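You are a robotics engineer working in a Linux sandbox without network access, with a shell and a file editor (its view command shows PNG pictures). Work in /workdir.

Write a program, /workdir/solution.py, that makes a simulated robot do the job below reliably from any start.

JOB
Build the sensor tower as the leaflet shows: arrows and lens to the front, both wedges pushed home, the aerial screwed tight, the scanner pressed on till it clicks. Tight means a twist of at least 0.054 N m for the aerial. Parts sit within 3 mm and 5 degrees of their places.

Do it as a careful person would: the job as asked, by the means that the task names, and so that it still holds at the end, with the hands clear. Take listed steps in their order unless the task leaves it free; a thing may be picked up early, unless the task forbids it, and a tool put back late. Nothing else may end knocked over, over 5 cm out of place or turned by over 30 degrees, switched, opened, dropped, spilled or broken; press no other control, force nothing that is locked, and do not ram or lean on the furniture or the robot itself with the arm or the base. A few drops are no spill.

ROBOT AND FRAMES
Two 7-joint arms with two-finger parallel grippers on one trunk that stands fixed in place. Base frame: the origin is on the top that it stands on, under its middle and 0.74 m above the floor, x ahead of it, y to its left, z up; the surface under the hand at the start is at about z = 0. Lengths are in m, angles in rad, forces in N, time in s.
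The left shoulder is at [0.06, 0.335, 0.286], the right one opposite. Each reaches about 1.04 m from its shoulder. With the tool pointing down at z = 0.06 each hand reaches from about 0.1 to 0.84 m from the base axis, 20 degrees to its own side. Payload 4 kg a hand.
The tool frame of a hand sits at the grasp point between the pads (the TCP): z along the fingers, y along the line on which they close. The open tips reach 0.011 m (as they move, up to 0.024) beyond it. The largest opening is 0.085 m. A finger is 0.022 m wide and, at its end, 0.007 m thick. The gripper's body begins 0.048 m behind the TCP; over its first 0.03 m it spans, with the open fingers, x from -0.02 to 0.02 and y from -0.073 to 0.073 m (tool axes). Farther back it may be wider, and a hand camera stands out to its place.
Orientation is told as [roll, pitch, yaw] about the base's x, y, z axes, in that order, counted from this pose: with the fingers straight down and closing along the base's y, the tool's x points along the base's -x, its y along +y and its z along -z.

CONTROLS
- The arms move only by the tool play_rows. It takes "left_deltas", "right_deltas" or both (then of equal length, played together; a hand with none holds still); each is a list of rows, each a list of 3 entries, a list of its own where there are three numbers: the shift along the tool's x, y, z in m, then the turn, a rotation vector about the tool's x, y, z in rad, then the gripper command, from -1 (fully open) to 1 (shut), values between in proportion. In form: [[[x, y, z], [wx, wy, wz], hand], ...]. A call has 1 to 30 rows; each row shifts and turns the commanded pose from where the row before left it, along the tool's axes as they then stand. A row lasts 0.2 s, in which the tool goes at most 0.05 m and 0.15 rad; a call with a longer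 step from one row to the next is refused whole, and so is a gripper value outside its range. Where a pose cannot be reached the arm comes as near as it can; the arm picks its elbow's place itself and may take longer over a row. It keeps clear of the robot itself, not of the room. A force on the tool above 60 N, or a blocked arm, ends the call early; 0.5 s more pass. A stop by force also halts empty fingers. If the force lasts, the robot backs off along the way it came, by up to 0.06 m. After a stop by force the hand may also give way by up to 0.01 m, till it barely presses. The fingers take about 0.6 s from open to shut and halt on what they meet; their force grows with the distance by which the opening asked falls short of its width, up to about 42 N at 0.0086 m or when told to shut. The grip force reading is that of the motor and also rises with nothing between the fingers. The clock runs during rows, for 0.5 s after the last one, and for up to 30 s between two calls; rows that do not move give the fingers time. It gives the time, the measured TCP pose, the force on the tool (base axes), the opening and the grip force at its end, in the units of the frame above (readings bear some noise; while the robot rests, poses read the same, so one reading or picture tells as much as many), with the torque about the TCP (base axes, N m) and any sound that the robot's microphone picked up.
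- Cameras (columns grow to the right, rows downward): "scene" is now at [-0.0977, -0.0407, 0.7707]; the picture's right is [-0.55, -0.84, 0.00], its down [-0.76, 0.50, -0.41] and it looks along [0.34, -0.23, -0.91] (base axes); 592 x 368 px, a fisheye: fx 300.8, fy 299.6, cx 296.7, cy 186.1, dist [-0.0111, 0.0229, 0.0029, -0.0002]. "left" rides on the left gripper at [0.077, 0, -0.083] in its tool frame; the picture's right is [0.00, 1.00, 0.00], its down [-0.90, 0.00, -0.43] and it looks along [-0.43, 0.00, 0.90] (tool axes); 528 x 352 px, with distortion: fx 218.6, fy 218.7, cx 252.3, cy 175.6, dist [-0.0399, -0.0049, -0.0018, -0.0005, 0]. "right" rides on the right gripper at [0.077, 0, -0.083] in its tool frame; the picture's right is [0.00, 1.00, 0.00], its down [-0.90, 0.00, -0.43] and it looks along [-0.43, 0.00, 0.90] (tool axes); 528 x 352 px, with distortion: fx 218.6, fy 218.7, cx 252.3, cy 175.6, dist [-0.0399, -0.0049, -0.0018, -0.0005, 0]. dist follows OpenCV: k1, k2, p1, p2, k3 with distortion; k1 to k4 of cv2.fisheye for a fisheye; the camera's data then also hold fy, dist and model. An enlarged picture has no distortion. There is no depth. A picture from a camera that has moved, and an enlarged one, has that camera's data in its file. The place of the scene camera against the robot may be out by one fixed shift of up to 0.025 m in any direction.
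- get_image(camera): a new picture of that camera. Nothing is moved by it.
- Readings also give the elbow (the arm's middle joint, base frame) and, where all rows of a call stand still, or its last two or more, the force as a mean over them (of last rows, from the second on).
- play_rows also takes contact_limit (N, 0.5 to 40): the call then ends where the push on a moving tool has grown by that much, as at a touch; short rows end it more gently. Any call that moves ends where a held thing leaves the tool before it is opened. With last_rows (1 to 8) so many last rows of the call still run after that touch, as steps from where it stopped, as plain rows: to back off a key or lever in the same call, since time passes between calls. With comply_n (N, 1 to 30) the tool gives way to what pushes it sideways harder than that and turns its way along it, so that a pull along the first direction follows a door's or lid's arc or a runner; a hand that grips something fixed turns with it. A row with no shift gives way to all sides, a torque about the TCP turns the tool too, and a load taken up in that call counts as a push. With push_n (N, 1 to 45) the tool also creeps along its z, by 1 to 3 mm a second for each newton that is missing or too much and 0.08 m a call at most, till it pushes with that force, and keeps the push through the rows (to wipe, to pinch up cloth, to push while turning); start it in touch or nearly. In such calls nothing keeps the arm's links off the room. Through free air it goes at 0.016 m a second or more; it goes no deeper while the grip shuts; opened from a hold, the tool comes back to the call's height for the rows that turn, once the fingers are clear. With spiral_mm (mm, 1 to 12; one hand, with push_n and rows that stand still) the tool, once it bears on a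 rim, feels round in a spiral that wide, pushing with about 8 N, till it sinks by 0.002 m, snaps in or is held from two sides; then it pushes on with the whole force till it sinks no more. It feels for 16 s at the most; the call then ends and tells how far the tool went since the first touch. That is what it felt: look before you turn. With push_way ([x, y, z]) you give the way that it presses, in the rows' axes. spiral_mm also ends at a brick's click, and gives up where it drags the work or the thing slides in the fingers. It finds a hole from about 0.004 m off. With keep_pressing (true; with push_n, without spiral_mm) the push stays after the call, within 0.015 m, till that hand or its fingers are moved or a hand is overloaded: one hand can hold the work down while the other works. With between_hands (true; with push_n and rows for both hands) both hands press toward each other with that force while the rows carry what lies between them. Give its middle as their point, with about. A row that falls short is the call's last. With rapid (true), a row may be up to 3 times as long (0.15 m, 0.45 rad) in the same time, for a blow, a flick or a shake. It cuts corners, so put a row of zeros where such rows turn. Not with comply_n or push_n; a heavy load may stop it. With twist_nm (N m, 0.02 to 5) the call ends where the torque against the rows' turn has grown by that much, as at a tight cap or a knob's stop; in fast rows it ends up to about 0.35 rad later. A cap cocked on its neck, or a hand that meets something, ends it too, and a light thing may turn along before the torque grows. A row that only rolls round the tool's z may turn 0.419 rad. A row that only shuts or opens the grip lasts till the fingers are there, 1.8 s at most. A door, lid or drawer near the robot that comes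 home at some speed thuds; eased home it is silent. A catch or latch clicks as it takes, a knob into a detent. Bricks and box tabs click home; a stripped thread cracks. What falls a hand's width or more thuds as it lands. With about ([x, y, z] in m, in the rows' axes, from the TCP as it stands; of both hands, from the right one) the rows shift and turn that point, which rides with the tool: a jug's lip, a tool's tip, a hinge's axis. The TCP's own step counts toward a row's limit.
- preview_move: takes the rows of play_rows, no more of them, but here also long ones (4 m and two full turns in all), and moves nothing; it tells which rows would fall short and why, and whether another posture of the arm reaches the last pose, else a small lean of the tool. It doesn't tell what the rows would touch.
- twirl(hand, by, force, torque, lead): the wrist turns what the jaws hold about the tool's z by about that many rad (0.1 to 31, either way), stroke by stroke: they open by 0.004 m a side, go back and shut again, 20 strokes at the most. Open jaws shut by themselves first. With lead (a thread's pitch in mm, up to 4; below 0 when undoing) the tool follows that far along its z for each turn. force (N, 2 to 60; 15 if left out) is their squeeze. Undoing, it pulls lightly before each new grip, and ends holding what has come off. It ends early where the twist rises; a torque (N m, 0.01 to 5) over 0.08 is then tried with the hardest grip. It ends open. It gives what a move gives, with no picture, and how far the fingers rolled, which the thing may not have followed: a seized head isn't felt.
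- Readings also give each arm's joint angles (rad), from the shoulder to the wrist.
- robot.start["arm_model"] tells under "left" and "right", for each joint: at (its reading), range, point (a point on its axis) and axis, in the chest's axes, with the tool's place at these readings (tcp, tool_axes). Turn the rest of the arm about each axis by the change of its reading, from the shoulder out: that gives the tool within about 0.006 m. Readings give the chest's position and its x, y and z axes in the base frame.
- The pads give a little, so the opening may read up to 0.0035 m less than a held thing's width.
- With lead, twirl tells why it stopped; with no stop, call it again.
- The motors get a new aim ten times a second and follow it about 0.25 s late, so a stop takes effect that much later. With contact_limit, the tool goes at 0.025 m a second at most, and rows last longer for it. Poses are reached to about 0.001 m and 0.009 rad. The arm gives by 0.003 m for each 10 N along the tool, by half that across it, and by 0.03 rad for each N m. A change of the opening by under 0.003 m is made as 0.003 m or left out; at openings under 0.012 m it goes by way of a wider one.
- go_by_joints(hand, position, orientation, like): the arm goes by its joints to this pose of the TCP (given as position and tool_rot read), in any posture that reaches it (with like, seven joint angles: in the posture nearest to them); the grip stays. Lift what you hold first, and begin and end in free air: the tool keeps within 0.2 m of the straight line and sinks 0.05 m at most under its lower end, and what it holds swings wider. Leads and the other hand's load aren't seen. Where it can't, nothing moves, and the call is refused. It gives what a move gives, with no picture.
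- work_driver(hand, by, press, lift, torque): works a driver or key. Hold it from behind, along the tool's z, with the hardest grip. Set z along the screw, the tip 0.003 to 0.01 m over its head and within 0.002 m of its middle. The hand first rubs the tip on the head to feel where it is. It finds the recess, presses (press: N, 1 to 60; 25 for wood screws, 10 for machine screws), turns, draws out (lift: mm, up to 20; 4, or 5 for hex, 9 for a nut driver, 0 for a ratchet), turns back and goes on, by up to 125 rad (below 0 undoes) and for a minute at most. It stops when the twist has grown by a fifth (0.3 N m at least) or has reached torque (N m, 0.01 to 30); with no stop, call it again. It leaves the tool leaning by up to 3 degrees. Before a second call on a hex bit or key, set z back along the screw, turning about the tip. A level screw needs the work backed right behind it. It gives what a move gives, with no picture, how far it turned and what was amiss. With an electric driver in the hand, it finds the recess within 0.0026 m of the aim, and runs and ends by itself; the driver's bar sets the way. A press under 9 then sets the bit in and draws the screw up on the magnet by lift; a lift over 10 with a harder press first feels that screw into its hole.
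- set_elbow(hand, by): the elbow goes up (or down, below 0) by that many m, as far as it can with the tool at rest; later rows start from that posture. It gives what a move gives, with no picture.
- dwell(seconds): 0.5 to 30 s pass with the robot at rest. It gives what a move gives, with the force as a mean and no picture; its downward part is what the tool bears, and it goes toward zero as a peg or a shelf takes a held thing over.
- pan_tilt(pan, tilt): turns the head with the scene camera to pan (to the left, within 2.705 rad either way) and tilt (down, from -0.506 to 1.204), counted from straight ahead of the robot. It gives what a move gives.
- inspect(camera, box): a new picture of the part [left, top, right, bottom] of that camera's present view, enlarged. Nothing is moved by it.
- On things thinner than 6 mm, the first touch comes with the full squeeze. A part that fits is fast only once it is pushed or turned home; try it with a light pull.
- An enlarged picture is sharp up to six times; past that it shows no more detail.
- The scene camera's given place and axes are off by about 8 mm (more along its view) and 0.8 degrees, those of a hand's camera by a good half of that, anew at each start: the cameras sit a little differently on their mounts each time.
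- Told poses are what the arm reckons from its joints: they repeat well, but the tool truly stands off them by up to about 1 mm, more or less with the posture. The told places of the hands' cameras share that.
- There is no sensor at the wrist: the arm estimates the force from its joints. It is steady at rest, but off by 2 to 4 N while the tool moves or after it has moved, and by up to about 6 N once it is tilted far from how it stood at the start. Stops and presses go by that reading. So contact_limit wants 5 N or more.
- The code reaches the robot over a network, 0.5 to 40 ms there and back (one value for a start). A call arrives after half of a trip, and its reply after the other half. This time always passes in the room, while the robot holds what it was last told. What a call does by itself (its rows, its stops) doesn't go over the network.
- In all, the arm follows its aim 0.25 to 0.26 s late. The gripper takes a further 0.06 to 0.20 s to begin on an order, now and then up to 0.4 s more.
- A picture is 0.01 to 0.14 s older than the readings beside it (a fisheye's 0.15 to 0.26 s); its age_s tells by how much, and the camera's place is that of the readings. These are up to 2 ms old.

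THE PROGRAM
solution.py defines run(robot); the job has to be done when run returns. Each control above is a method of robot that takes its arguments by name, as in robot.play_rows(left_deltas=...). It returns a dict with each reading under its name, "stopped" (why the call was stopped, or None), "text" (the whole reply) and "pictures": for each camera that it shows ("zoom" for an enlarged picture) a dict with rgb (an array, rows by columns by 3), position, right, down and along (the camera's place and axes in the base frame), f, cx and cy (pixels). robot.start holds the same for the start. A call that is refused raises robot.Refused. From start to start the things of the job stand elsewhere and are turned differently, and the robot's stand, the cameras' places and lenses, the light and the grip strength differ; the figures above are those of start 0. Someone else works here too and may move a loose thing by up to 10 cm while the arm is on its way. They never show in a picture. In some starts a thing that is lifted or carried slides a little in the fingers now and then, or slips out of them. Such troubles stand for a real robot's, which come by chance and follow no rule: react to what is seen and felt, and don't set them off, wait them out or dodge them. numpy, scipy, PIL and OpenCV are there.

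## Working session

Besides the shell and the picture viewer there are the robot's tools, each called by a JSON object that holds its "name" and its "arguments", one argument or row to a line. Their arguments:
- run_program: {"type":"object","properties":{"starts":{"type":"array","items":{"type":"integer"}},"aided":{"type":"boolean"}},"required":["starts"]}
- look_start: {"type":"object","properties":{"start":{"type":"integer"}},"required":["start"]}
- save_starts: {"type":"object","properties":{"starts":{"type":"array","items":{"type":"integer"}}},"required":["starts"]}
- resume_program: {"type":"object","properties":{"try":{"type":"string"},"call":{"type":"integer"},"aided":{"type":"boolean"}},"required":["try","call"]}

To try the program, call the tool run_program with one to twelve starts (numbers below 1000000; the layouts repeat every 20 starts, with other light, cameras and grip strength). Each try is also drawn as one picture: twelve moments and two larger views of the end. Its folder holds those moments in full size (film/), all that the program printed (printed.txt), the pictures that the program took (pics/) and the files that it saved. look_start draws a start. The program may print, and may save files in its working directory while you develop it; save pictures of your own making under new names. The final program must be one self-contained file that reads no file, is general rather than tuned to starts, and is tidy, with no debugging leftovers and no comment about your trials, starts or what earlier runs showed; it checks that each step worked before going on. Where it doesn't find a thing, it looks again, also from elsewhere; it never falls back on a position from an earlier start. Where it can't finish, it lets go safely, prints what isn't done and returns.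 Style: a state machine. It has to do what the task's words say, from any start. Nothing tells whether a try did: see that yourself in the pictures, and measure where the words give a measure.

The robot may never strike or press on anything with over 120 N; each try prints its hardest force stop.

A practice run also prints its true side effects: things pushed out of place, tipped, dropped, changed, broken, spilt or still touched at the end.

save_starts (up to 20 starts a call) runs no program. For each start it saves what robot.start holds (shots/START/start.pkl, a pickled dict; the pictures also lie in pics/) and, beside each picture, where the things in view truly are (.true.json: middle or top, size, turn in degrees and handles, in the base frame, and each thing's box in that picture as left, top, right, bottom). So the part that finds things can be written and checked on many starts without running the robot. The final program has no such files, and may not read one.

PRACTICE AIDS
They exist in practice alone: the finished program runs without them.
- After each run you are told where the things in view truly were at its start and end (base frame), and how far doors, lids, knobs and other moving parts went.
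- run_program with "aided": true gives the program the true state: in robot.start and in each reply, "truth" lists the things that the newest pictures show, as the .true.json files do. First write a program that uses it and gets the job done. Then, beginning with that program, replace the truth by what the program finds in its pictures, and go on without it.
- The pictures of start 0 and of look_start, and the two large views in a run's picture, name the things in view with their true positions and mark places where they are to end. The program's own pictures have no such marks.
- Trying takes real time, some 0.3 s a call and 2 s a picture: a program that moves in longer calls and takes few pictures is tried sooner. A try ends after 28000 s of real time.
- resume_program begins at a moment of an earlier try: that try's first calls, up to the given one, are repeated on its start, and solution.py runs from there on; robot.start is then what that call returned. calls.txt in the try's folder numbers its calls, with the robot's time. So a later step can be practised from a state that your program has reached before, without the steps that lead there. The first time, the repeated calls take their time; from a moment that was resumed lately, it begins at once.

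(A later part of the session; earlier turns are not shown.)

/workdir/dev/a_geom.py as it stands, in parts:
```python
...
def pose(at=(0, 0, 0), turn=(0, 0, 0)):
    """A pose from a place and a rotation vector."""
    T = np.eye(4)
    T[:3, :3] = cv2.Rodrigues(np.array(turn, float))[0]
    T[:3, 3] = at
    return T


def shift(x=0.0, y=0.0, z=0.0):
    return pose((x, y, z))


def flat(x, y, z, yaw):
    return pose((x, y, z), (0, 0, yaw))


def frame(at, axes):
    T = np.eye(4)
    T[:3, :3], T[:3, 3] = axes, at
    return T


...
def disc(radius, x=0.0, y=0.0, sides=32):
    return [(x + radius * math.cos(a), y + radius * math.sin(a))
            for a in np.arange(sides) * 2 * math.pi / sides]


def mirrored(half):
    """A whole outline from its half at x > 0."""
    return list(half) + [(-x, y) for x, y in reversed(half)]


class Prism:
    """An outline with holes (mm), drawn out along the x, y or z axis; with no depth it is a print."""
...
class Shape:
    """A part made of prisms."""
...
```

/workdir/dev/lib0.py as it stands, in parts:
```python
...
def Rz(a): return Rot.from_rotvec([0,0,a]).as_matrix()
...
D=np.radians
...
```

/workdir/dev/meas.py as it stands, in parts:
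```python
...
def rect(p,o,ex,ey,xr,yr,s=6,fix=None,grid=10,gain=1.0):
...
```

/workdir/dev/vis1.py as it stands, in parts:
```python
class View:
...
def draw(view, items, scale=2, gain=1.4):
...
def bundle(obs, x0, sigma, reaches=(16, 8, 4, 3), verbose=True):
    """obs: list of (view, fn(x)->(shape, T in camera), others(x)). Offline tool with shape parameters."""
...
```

View /workdir/m.png

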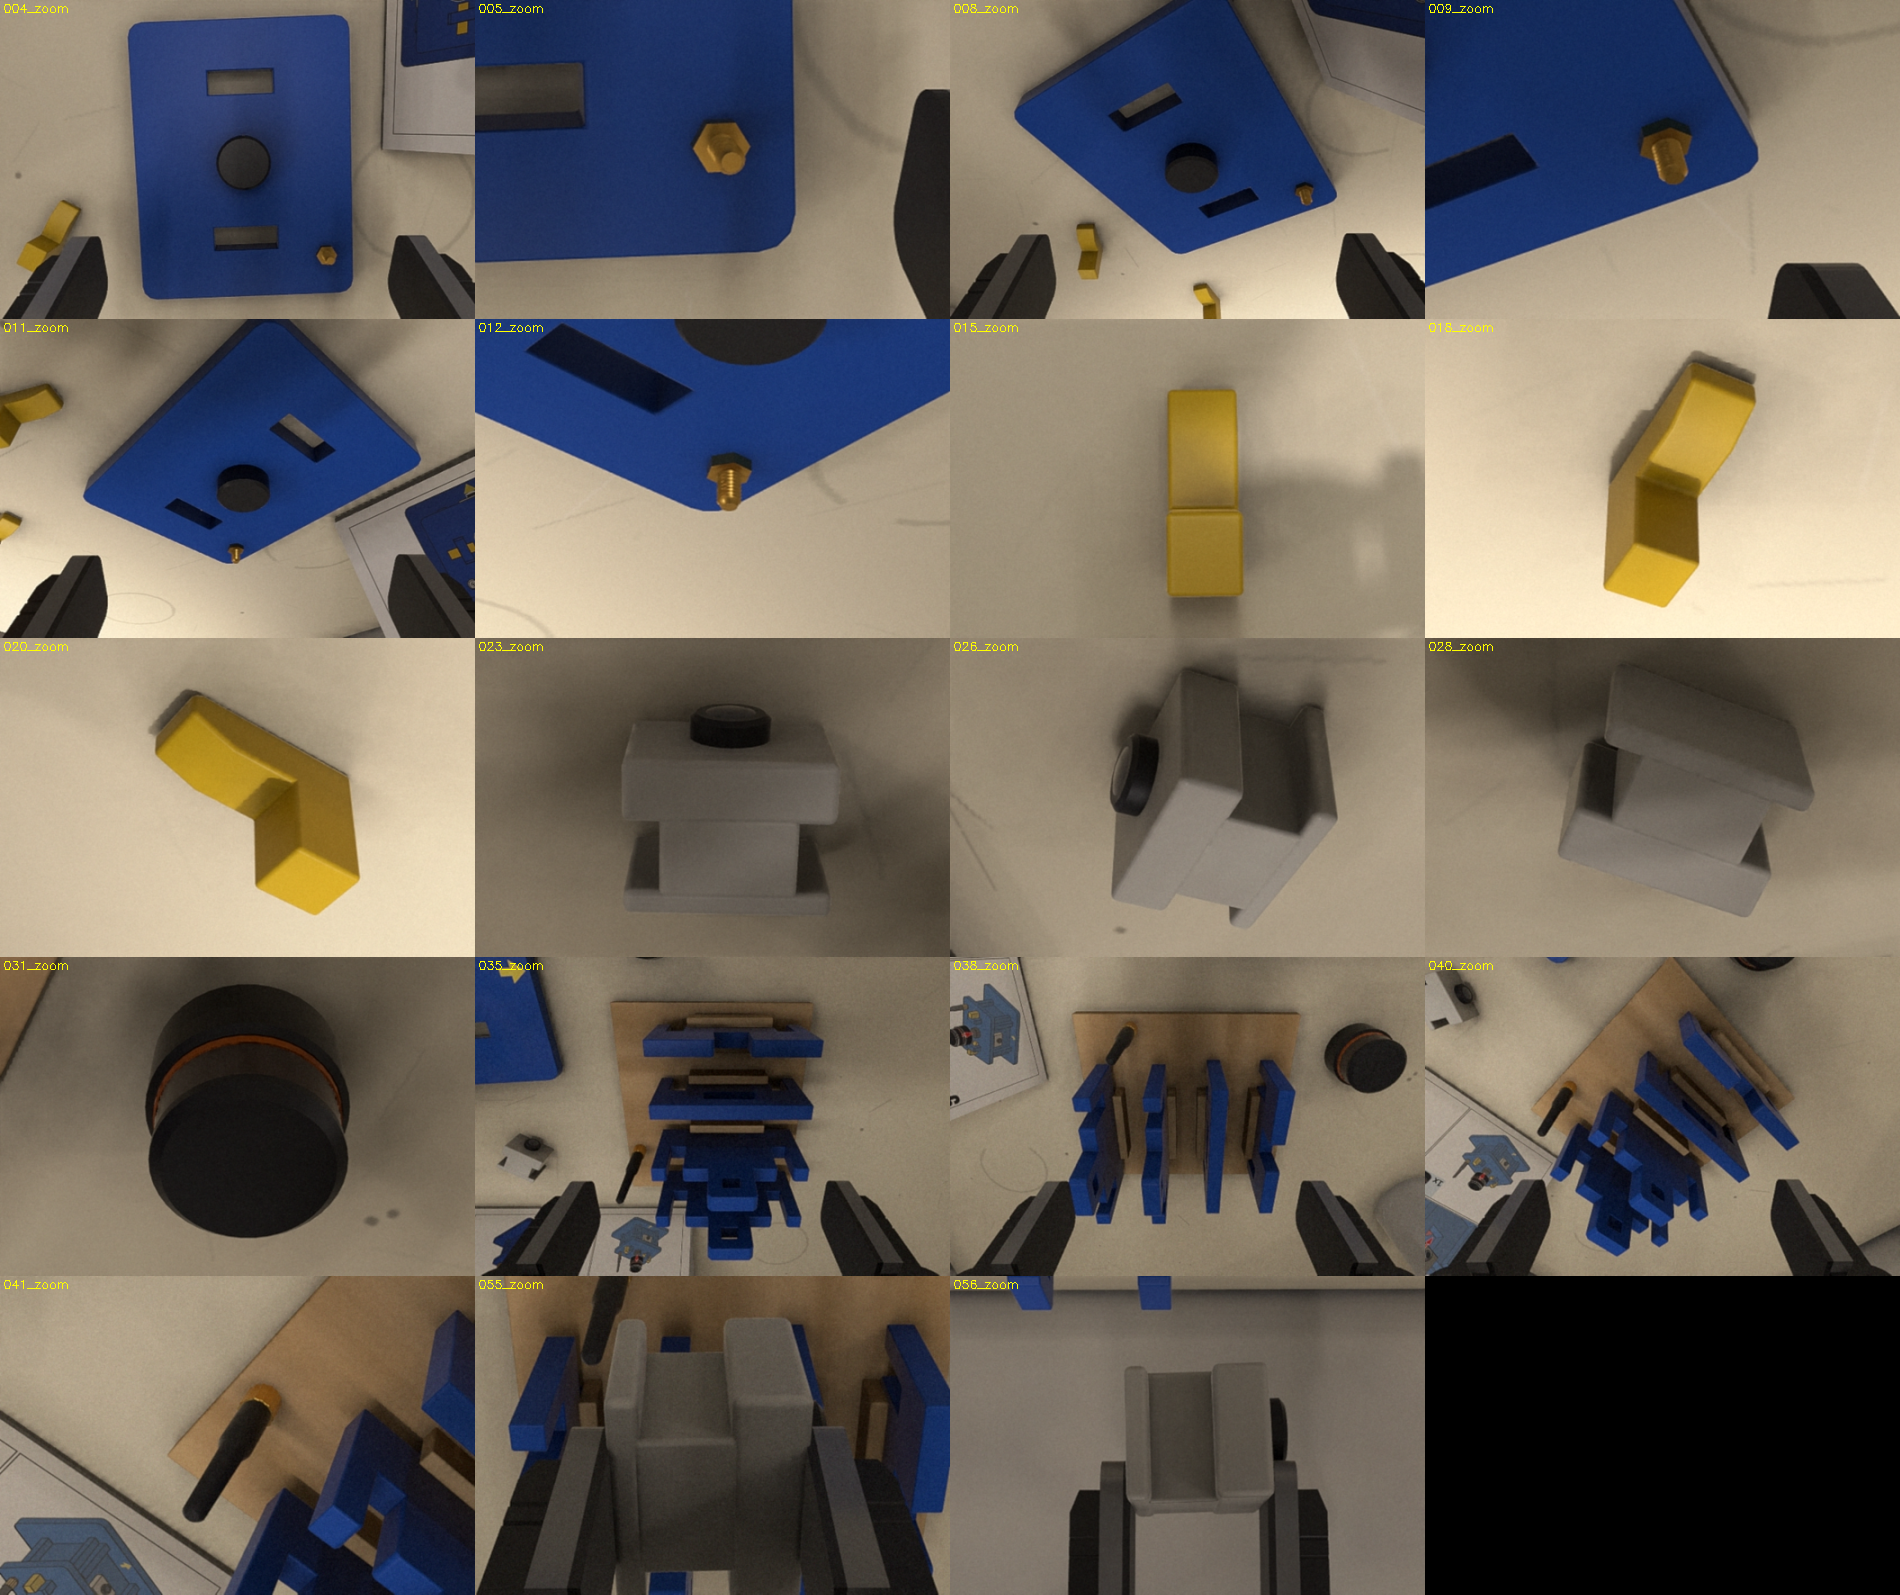

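View /workdir/m2.png

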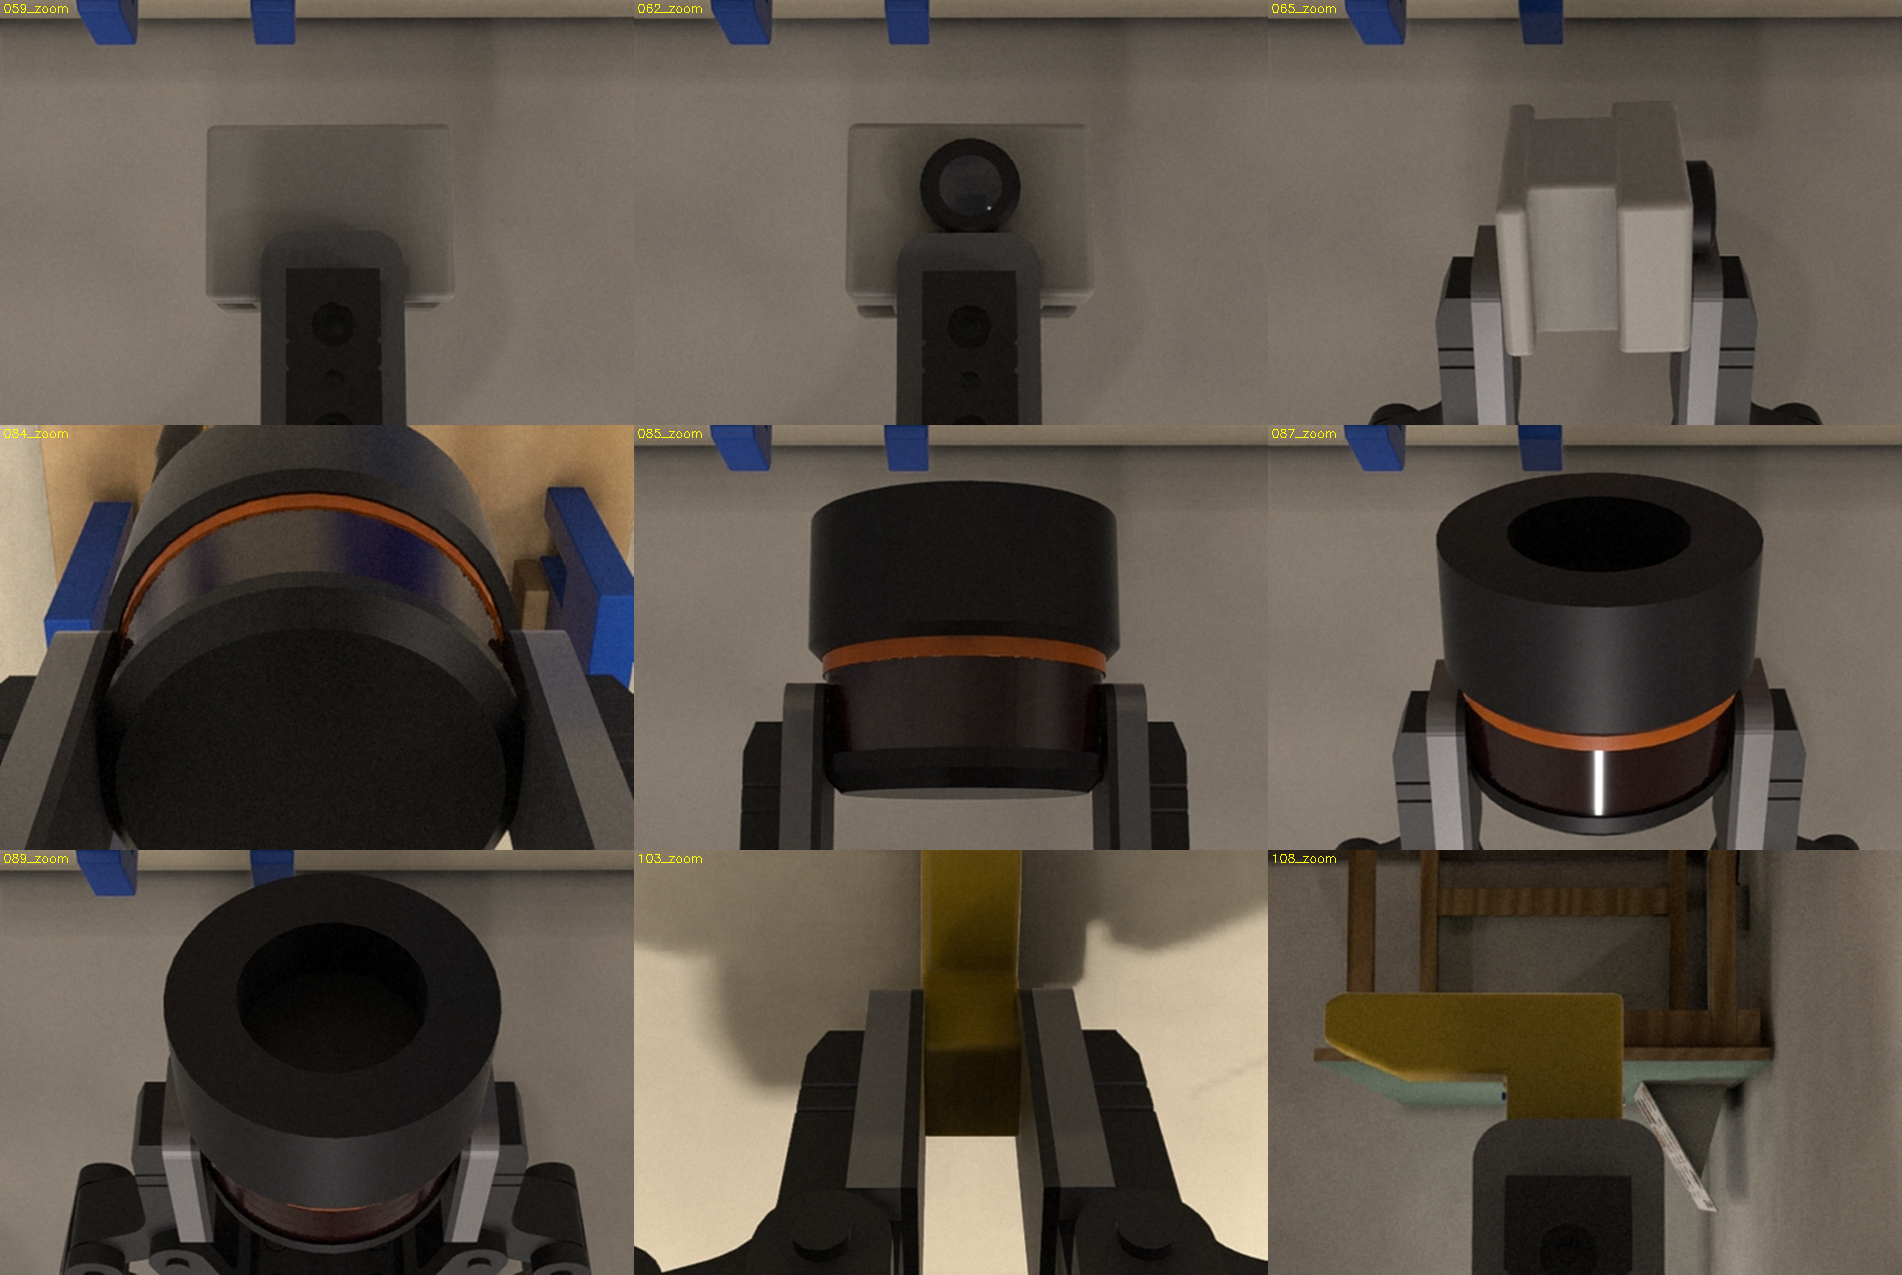

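```bash
cd /workdir; cat > t5.py <<'E'
exec(open('dev/meas.py').read())
log=pickle.load(open('runs/007_start0/log.pkl','rb'))
x=pickle.load(open('cal0.pkl','rb')); fix={'right':x[4:10],'left':x[10:16]}
ims=[]
def get(tag,i=0): return [e for e in log if e['tag']==tag][i]
e=get('wedge_side'); p=np.array(e['read']['right_position'])
ims.append(rect(e['pic'],p+[-0.011,0.0065,-0.04],[1,0,0],[0,0,1],(-30,30),(-5,55),s=10,fix=fix['left'],gain=1.6,grid=5))
e=get('camera_side',0); p=np.array(e['read']['left_position'])
ims.append(rect(e['pic'],p+[0,-0.02,-0.043],[1,0,0],[0,0,1],(-30,30),(-5,55),s=10,fix=fix['right'],gain=1.6,grid=5))
e=get('camera_side',2); p=np.array(e['read']['left_position'])
ims.append(rect(e['pic'],p+[0,-0.016,-0.043],[1,0,0],[0,0,1],(-30,30),(-5,55),s=10,fix=fix['right'],gain=1.6,grid=5))
e=get('scanner_side',0); p=np.array(e['read']['left_position'])
ims.append(rect(e['pic'],p+[0,0,-0.05],[1,0,0],[0,0,1],(-30,30),(-5,55),s=10,fix=fix['right'],gain=2,grid=5))
e=get('roof',0); R=Rz(D(-88))
ims.append(rect(e['pic'],[0.405,-0.272,0.012],R[:,0],R[:,1],(-100,100),(-100,100),s=3,fix=fix['right'],gain=1.5,grid=10))
log=pickle.load(open('runs/005_start1/log.pkl','rb'))
e=get('aerial_side',0); p=np.array(e['read']['left_position'])
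ims.append(rect(e['pic'],p+[0,0,-0.068],[1,0,0],[0,0,1],(-30,30),(-5,55),s=10,gain=2,grid=5))
cv2.imwrite('m.png',np.vstack([np.hstack(ims[:3]),np.hstack(ims[3:])]))
E
python3 t5.py
```

```text
(no output)
```

View /workdir/m.png

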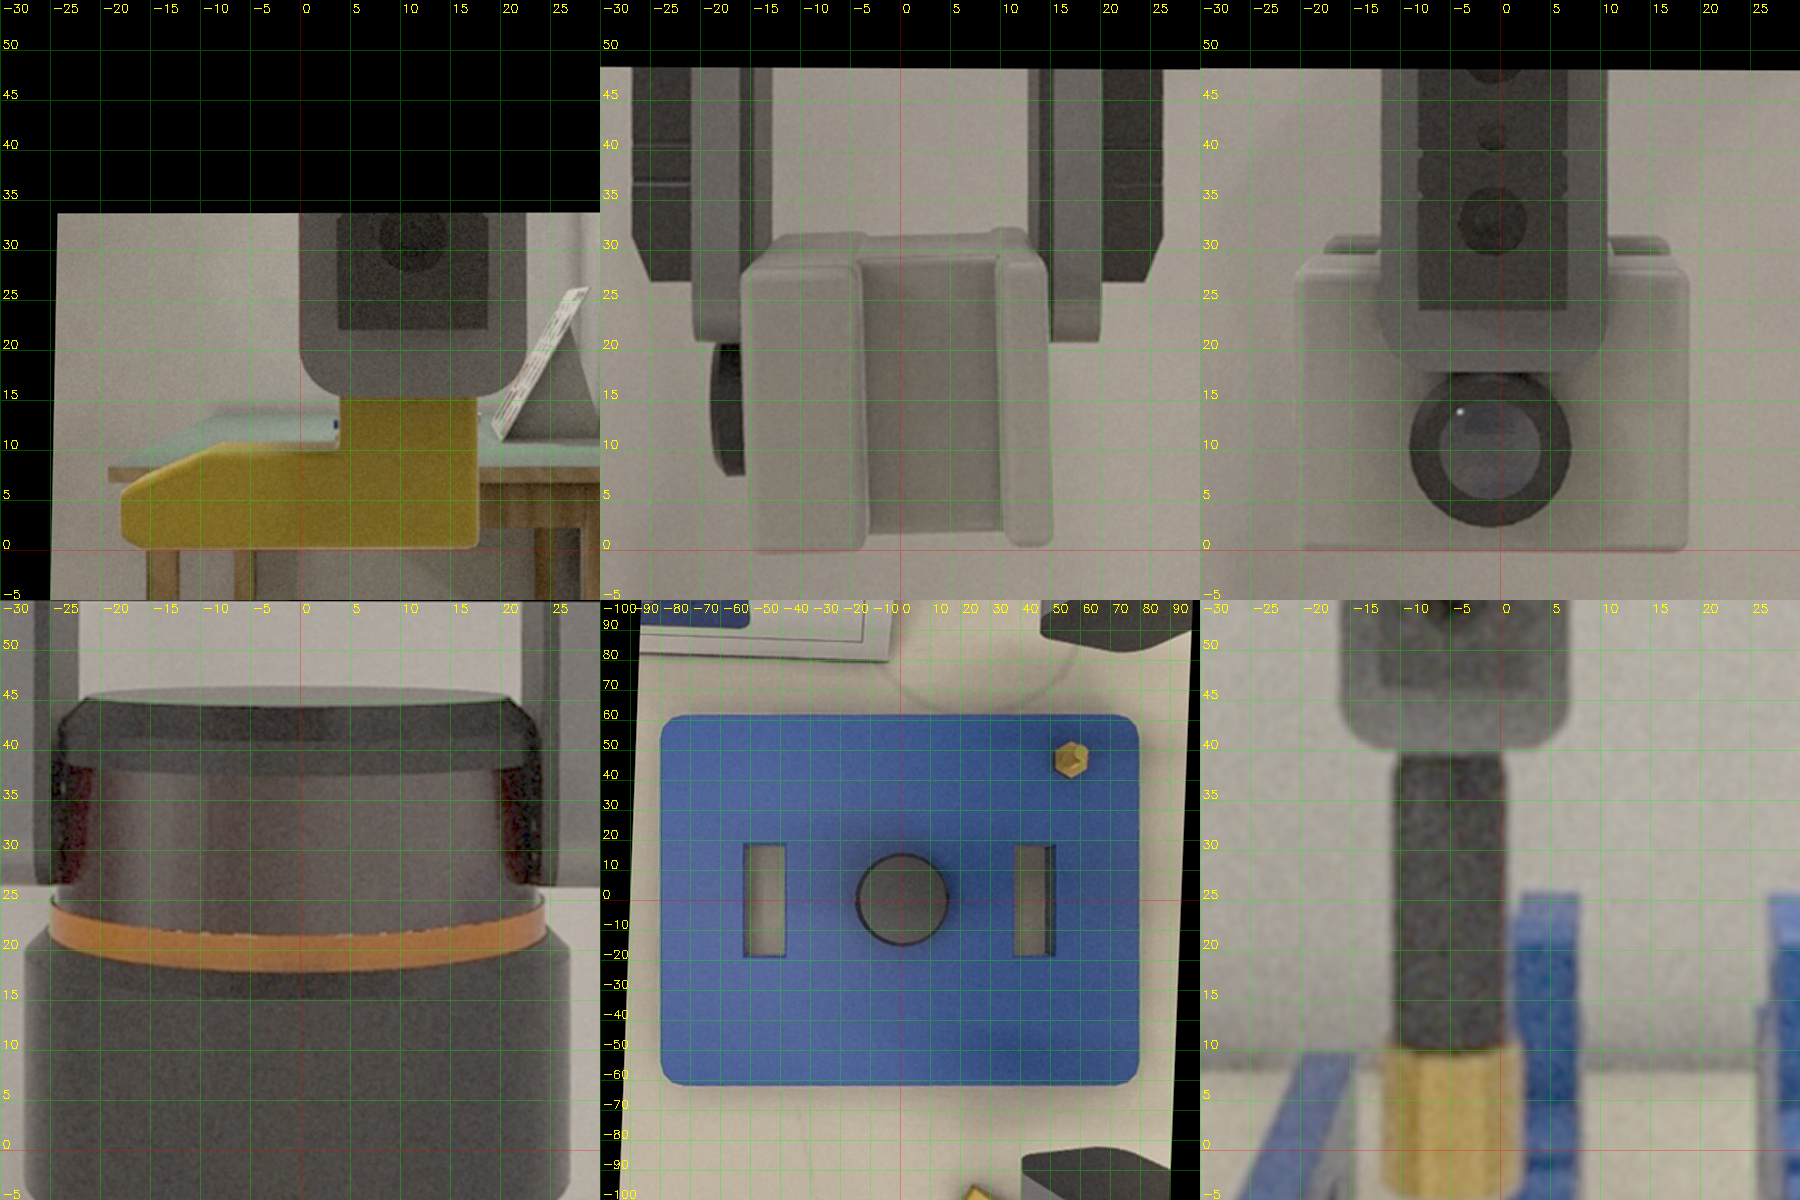

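```bash
cd /workdir; cat > t6.py <<'E'
import pickle,functools,sys
for f in ['hdr','a_geom','vis1']: exec(open(f'dev/{f}.py').read())
np.set_printoptions(suppress=True,precision=2,linewidth=170)
l6=pickle.load(open('runs/006_start0/log.pkl','rb')); l7=pickle.load(open('runs/007_start0/log.pkl','rb'))
c=pickle.load(open('cal0.pkl','rb')); FIX={'right':pose(c[4:7],c[7:10]),'left':pose(c[10:13],c[13:16])}
R0=np.diag([-1.,1,-1])
def tool(e,h): return frame(e['read'][h+'_position'],Rotation.from_euler('xyz',e['read'][h+'_tool_rot']).as_matrix()@R0)
IM=[]
def fitit(name,build,dims,groups,reaches=(24,14,8,5,3),show=(0,)):
    # groups: list of (list of (entry, T_world nominal)), prior sigma6
    build=functools.lru_cache(300)(build)
    names=list(dims); d0=[dims[k][0] for k in names]; ds=[dims[k][1] for k in names]
    x0=list(d0); sg=list(ds); obs=[]; nd=len(d0)
    for ents,s6 in groups:
        g=len(x0); x0+=[0]*6; sg+=list(s6)
        for e,T in ents:
            k=len(x0); x0+=[0]*3; sg+=[0.0003]*3
            v=View(e['pic'],FIX[e['cam']])
            def fn(x,v=v,g=g,k=k,T=T): return build(*x[:nd]),shift(*x[k:k+3])@inv(v.T)@T@pose(x[g:g+3],x[g+3:g+6])
            obs.append((v,fn,None))
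    print('==',name); x,s=bundle(obs,x0,sg,reaches,verbose=False)
    print('  '.join(f'{n}={a:.2f}({b:.2f})' for n,a,b in zip(names,x,s))); print('  pose',x[nd:nd+3]*1e3,x[nd+3:nd+6]/DEG)
    for i in show: IM.append(draw(obs[i][0],[(*obs[i][1](x),())],gain=1.7))
def tags(log,*t): return [e for e in log if e['tag'] in t]
TAB=[.002,.002,.0007,.001,.001,.02]; FREE=[.002]*3+[.02]*3
def roof(th,sx,sw,sl,br,bh,px,py,hr,hh,sr,sh,cr):
    return Shape(Prism('blue',rect(-80,80,-62,62,cr),0,th,holes=[rect(s*sx-sw/2,s*sx+sw/2,-sl,sl) for s in(-1,1)]),
      Prism('black',disc(br),th,bh,bevel=1.2),Prism('brass',[(px+hr*math.sin(a),py+hr*math.cos(a)) for a in np.arange(6)*60*DEG],th,hh),Prism('brass',disc(sr,px,py,16),hh,sh,bevel=1))
T=flat(.405,-.272,0,-88*DEG)
fitit('roof',roof,dict(th=(12,.5),sx=(45,.5),sw=(14,.5),sl=(18.7,.5),br=(15,.5),bh=(22,2),px=(56,1),py=(46,1),hr=(6,1),hh=(15,1),sr=(3,.5),sh=(25,1),cr=(8,1)),[([(e,T) for e in tags(l7,'roof','stud')],TAB)],show=(3,4))
def wedge(hl,th,th2,bx,nz,w,bv,H): return Shape(Prism('yellow',[(18,0),(18,H),(18-hl,H),(18-hl,th2),(bx,th),(-18,nz),(-18,1.5),(-16,0)],-w,w,'y',bevel=bv))
T=flat(.328,-.436,0,-97*DEG); e=tags(l7,'wedge_side')[0]
fitit('wedge',wedge,dict(hl=(14,.5),th=(10.5,.5),th2=(10,.5),bx=(-8,1),nz=(5.5,1),w=(6.5,.3),bv=(.6,.3),H=(26,.3)),[([(e,T) for e in tags(l7,'wedge')],TAB),([(e,tool(e,'right')@frame((0.011,0,0.04),R0))],FREE)],show=(1,3))
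def cam(y0,y1,y2,y3,w,nw,H,lr,lz,ly,bv):
    return Shape(Prism('grey',mirrored([(w,y0),(w,y1),(nw,y1),(nw,y2),(w,y2),(w,y3)]),0,H,bevel=bv),Prism('black',disc(lr,0,lz,24),ly,y0,'y',bevel=.8))
T=flat(.406,-.02,0,-122*DEG)
G=frame((0,-0.003,0.043),R0@flat(0,0,0,math.pi)[:3,:3])
fitit('camera',cam,dict(y0=(-13,.5),y1=(-1,.5),y2=(13,.5),y3=(18,.01),w=(20,.3),nw=(13,.5),H=(29,.5),lr=(8,.5),lz=(12,1),ly=(-18,.5),bv=(1,.5)),[([(e,T) for e in tags(l7,'camera')],TAB),([(e,tool(e,'left')@G) for e in tags(l7,'camera_side','camera_held')],FREE)],show=(1,6))
def scan(r0,h0,r1,h1,h2,r2,H,b0,b2,ri): return Shape(Prism('black',disc(r0),0,h0,holes=[disc(ri)],bevel=0),Prism('orange',disc(r1),h1,h2),Prism('black',disc(r2),h2,H,bevel=b2))
T=flat(.189,.128,0,0)
fitit('scanner',scan,dict(r0=(27,.3),h0=(20,1),r1=(24.7,.5),h1=(22,1),h2=(25,1),r2=(24,.5),H=(46.5,1),b0=(1,0),b2=(3,1),ri=(15.5,.5)),[([(e,T) for e in tags(l7,'scanner')],TAB),([(e,tool(e,'left')@frame((0,0,0.05),R0)) for e in tags(l7,'scanner_side','scanner_held')],FREE)],show=(0,3))
cv2.imwrite('m.png',cv2.resize(np.vstack([np.hstack(IM[i:i+2]) for i in range(0,len(IM),2)]),None,fx=.72,fy=.72,interpolation=cv2.INTER_AREA)); IM.clear()
def ch(r): return r*0.6
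def wall(f0,f1,fh,L,sh,s0,s1,sb,tw,H,t,bv,hw,h0,h1):
    half=[(f0,fh),(f0,1.5),(f0+1.5,0),(f1-1.5,0),(f1,1.5),(f1,fh),(L,fh),(L,sh),(s1+1.2,sh),(s1,sh-1.2),(s1,sb),(s0,sb),(s0,sh-1.2),(s0-1.2,sh),(tw,sh),(tw,H-2),(tw-2,H)]
    return Shape(Prism('blue',mirrored(half),-t,t,'y',holes=[rect(-hw,hw,h0,h1)],bevel=bv))
wd=dict(f0=(9,.5),f1=(33,.5),fh=(12,.5),L=(64,.01),sh=(82,.5),s0=(38,.5),s1=(52,.5),sb=(47,.5),tw=(18,.5),H=(117,.3),t=(6.5,.1),bv=(.6,.3),hw=(7.2,.5),h0=(94,1),h1=(104,1))
es=tags(l6,'wall_side','wall_held')
fitit('wall',wall,wd,[([(e,tool(e,'left')@frame((0,0,0.123),R0)) for e in es],FREE),([(e,flat(.375,.195,.012,-90*DEG)) for e in tags(l7,'holder')[:1]],FREE)],show=(0,5))
def panel(L,H,s0,s1,sb,t,bv,nw,nz,nz1,front):
    half=[(s0-1.2,0),(s0,1.2),(s0,sb),(s1,sb),(s1,1.2),(s1+1.2,0),(L,0),(L,H)]
    if front: return Shape(Prism('blue',mirrored(half+[(nw+1.2,H),(nw,H-1.2),(nw,nz)]),-t,t,'y',bevel=bv))
    return Shape(Prism('blue',mirrored(half),-t,t,'y',holes=[rect(-nw,nw,nz,nz1,3)],bevel=bv))
pd=dict(L=(64,.01),H=(70,.3),s0=(38,.5),s1=(52,.5),sb=(35.5,.5),t=(6.5,.1),bv=(.6,.3))
fitit('rear',panel,dict(pd,nw=(22,.5),nz=(40,.5),nz1=(56,.5),front=(0,0)),[([(e,tool(e,'left')@frame((0,0,0.068),R0)) for e in tags(l6,'rear_side','rear_held')],FREE)],show=(0,2))
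fitit('front',panel,dict(pd,nw=(13.5,.5),nz=(40,.5),nz1=(56,0),front=(1,0)),[([(e,tool(e,'left')@frame((-0.03,0,0.068),R0)) for e in tags(l6,'front_side','front_held')],FREE)],show=(0,3))
def holder(W,Ln,th,rl,r0,r1,rh,rc):
    return Shape(Prism('wood',rect(-W,W,-Ln,Ln),0,th,bevel=.5),*[Prism('wood',rect(rc-rl,rc+rl,y+a,y+b),th,rh,bevel=.5) for y in(-75,-25,25,75) for a,b in((r0,r1),(-r1,-r0))])
T=flat(.35,.18,0,-90*DEG)
fitit('holder',holder,dict(W=(90,.3),Ln=(100,.3),th=(12,1),rl=(35,3),r0=(7,1),r1=(15,2),rh=(34,.5),rc=(-15,.3)),[([(e,T) for e in tags(l7,'holder')],TAB)],show=(0,1))
cv2.imwrite('m2.png',cv2.resize(np.vstack([np.hstack(IM[i:i+2]) for i in range(0,len(IM),2)]),None,fx=.72,fy=.72,interpolation=cv2.INTER_AREA))
E
time python3 t6.py
```

```text
== roof
th=12.30(0.10)  sx=45.15(0.04)  sw=13.92(0.06)  sl=18.65(0.05)  br=15.17(0.07)  bh=23.69(0.14)  px=56.06(0.07)  py=46.11(0.04)  hr=5.84(0.04)  hh=15.72(0.13)  sr=3.05(0.04)  sh=24.14(0.14)  cr=8.16(0.21)
  pose [-0.15  0.13 -0.44] [ 0.02  0.   -0.01]
== wedge
hl=13.86(0.05)  th=9.77(0.10)  th2=9.79(0.09)  bx=-8.88(0.29)  nz=6.07(0.10)  w=6.30(0.03)  bv=0.80(0.10)  H=25.88(0.08)
  pose [ 0.15 -0.21 -0.39] [ 0.02 -0.03  0.29]
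== camera
y0=-12.99(0.08)  y1=-0.72(0.05)  y2=13.04(0.06)  y3=18.00(0.01)  w=19.71(0.04)  nw=13.13(0.04)  H=28.42(0.07)  lr=7.24(0.06)  lz=11.41(0.12)  ly=-18.00(0.07)  bv=0.80(0.11)
  pose [-0.14  0.17 -0.26] [ 0.05 -0.02  0.49]
== scanner
r0=27.07(0.04)  h0=22.16(0.05)  r1=24.60(0.04)  h1=24.12(0.06)  h2=27.17(0.05)  r2=24.31(0.04)  H=44.38(0.08)  b0=1.00(0.00)  b2=0.77(0.13)  ri=15.39(0.04)
  pose [-0.1   0.04 -0.57] [ 0.   -0.01  0.36]
== wall
f0=9.14(0.06)  f1=32.93(0.08)  fh=12.03(0.09)  L=64.00(0.01)  sh=81.65(0.12)  s0=38.22(0.04)  s1=51.92(0.07)  sb=46.47(0.13)  tw=17.91(0.04)  H=116.73(0.14)  t=6.27(0.03)  bv=0.25(0.16)  hw=7.01(0.13)  h0=94.05(0.14)  h1=102.87(0.16)
  pose [-0.88  1.8  -0.66] [ 0.99  0.19 -0.05]
== rear
L=64.00(0.01)  H=69.54(0.12)  s0=38.18(0.07)  s1=52.02(0.09)  sb=35.47(0.13)  t=6.33(0.04)  bv=0.41(0.18)  nw=21.99(0.06)  nz=39.93(0.12)  nz1=56.25(0.12)  front=0.00(0.00)
  pose [ 0.41  1.23 -1.73] [ 1.04 -0.25 -0.21]
== front
L=64.00(0.01)  H=69.36(0.10)  s0=38.19(0.07)  s1=52.01(0.08)  sb=35.49(0.11)  t=6.30(0.04)  bv=0.20(0.17)  nw=13.62(0.05)  nz=39.46(0.11)  nz1=56.00(0.00)  front=1.00(0.00)
  pose [ 1.38  0.27 -0.19] [-0.19 -0.35 -0.  ]
== holder
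W=89.97(0.15)  Ln=99.88(0.14)  th=12.39(0.45)  rl=35.95(0.17)  r0=3.79(0.12)  r1=14.85(0.09)  rh=33.89(0.38)  rc=-15.09(0.18)
  pose [ 0.28 -0.07 -0.35] [ 0.01 -0.01 -0.44]
real	0m4.514s
user	0m5.325s
sys	0m0.220s
```

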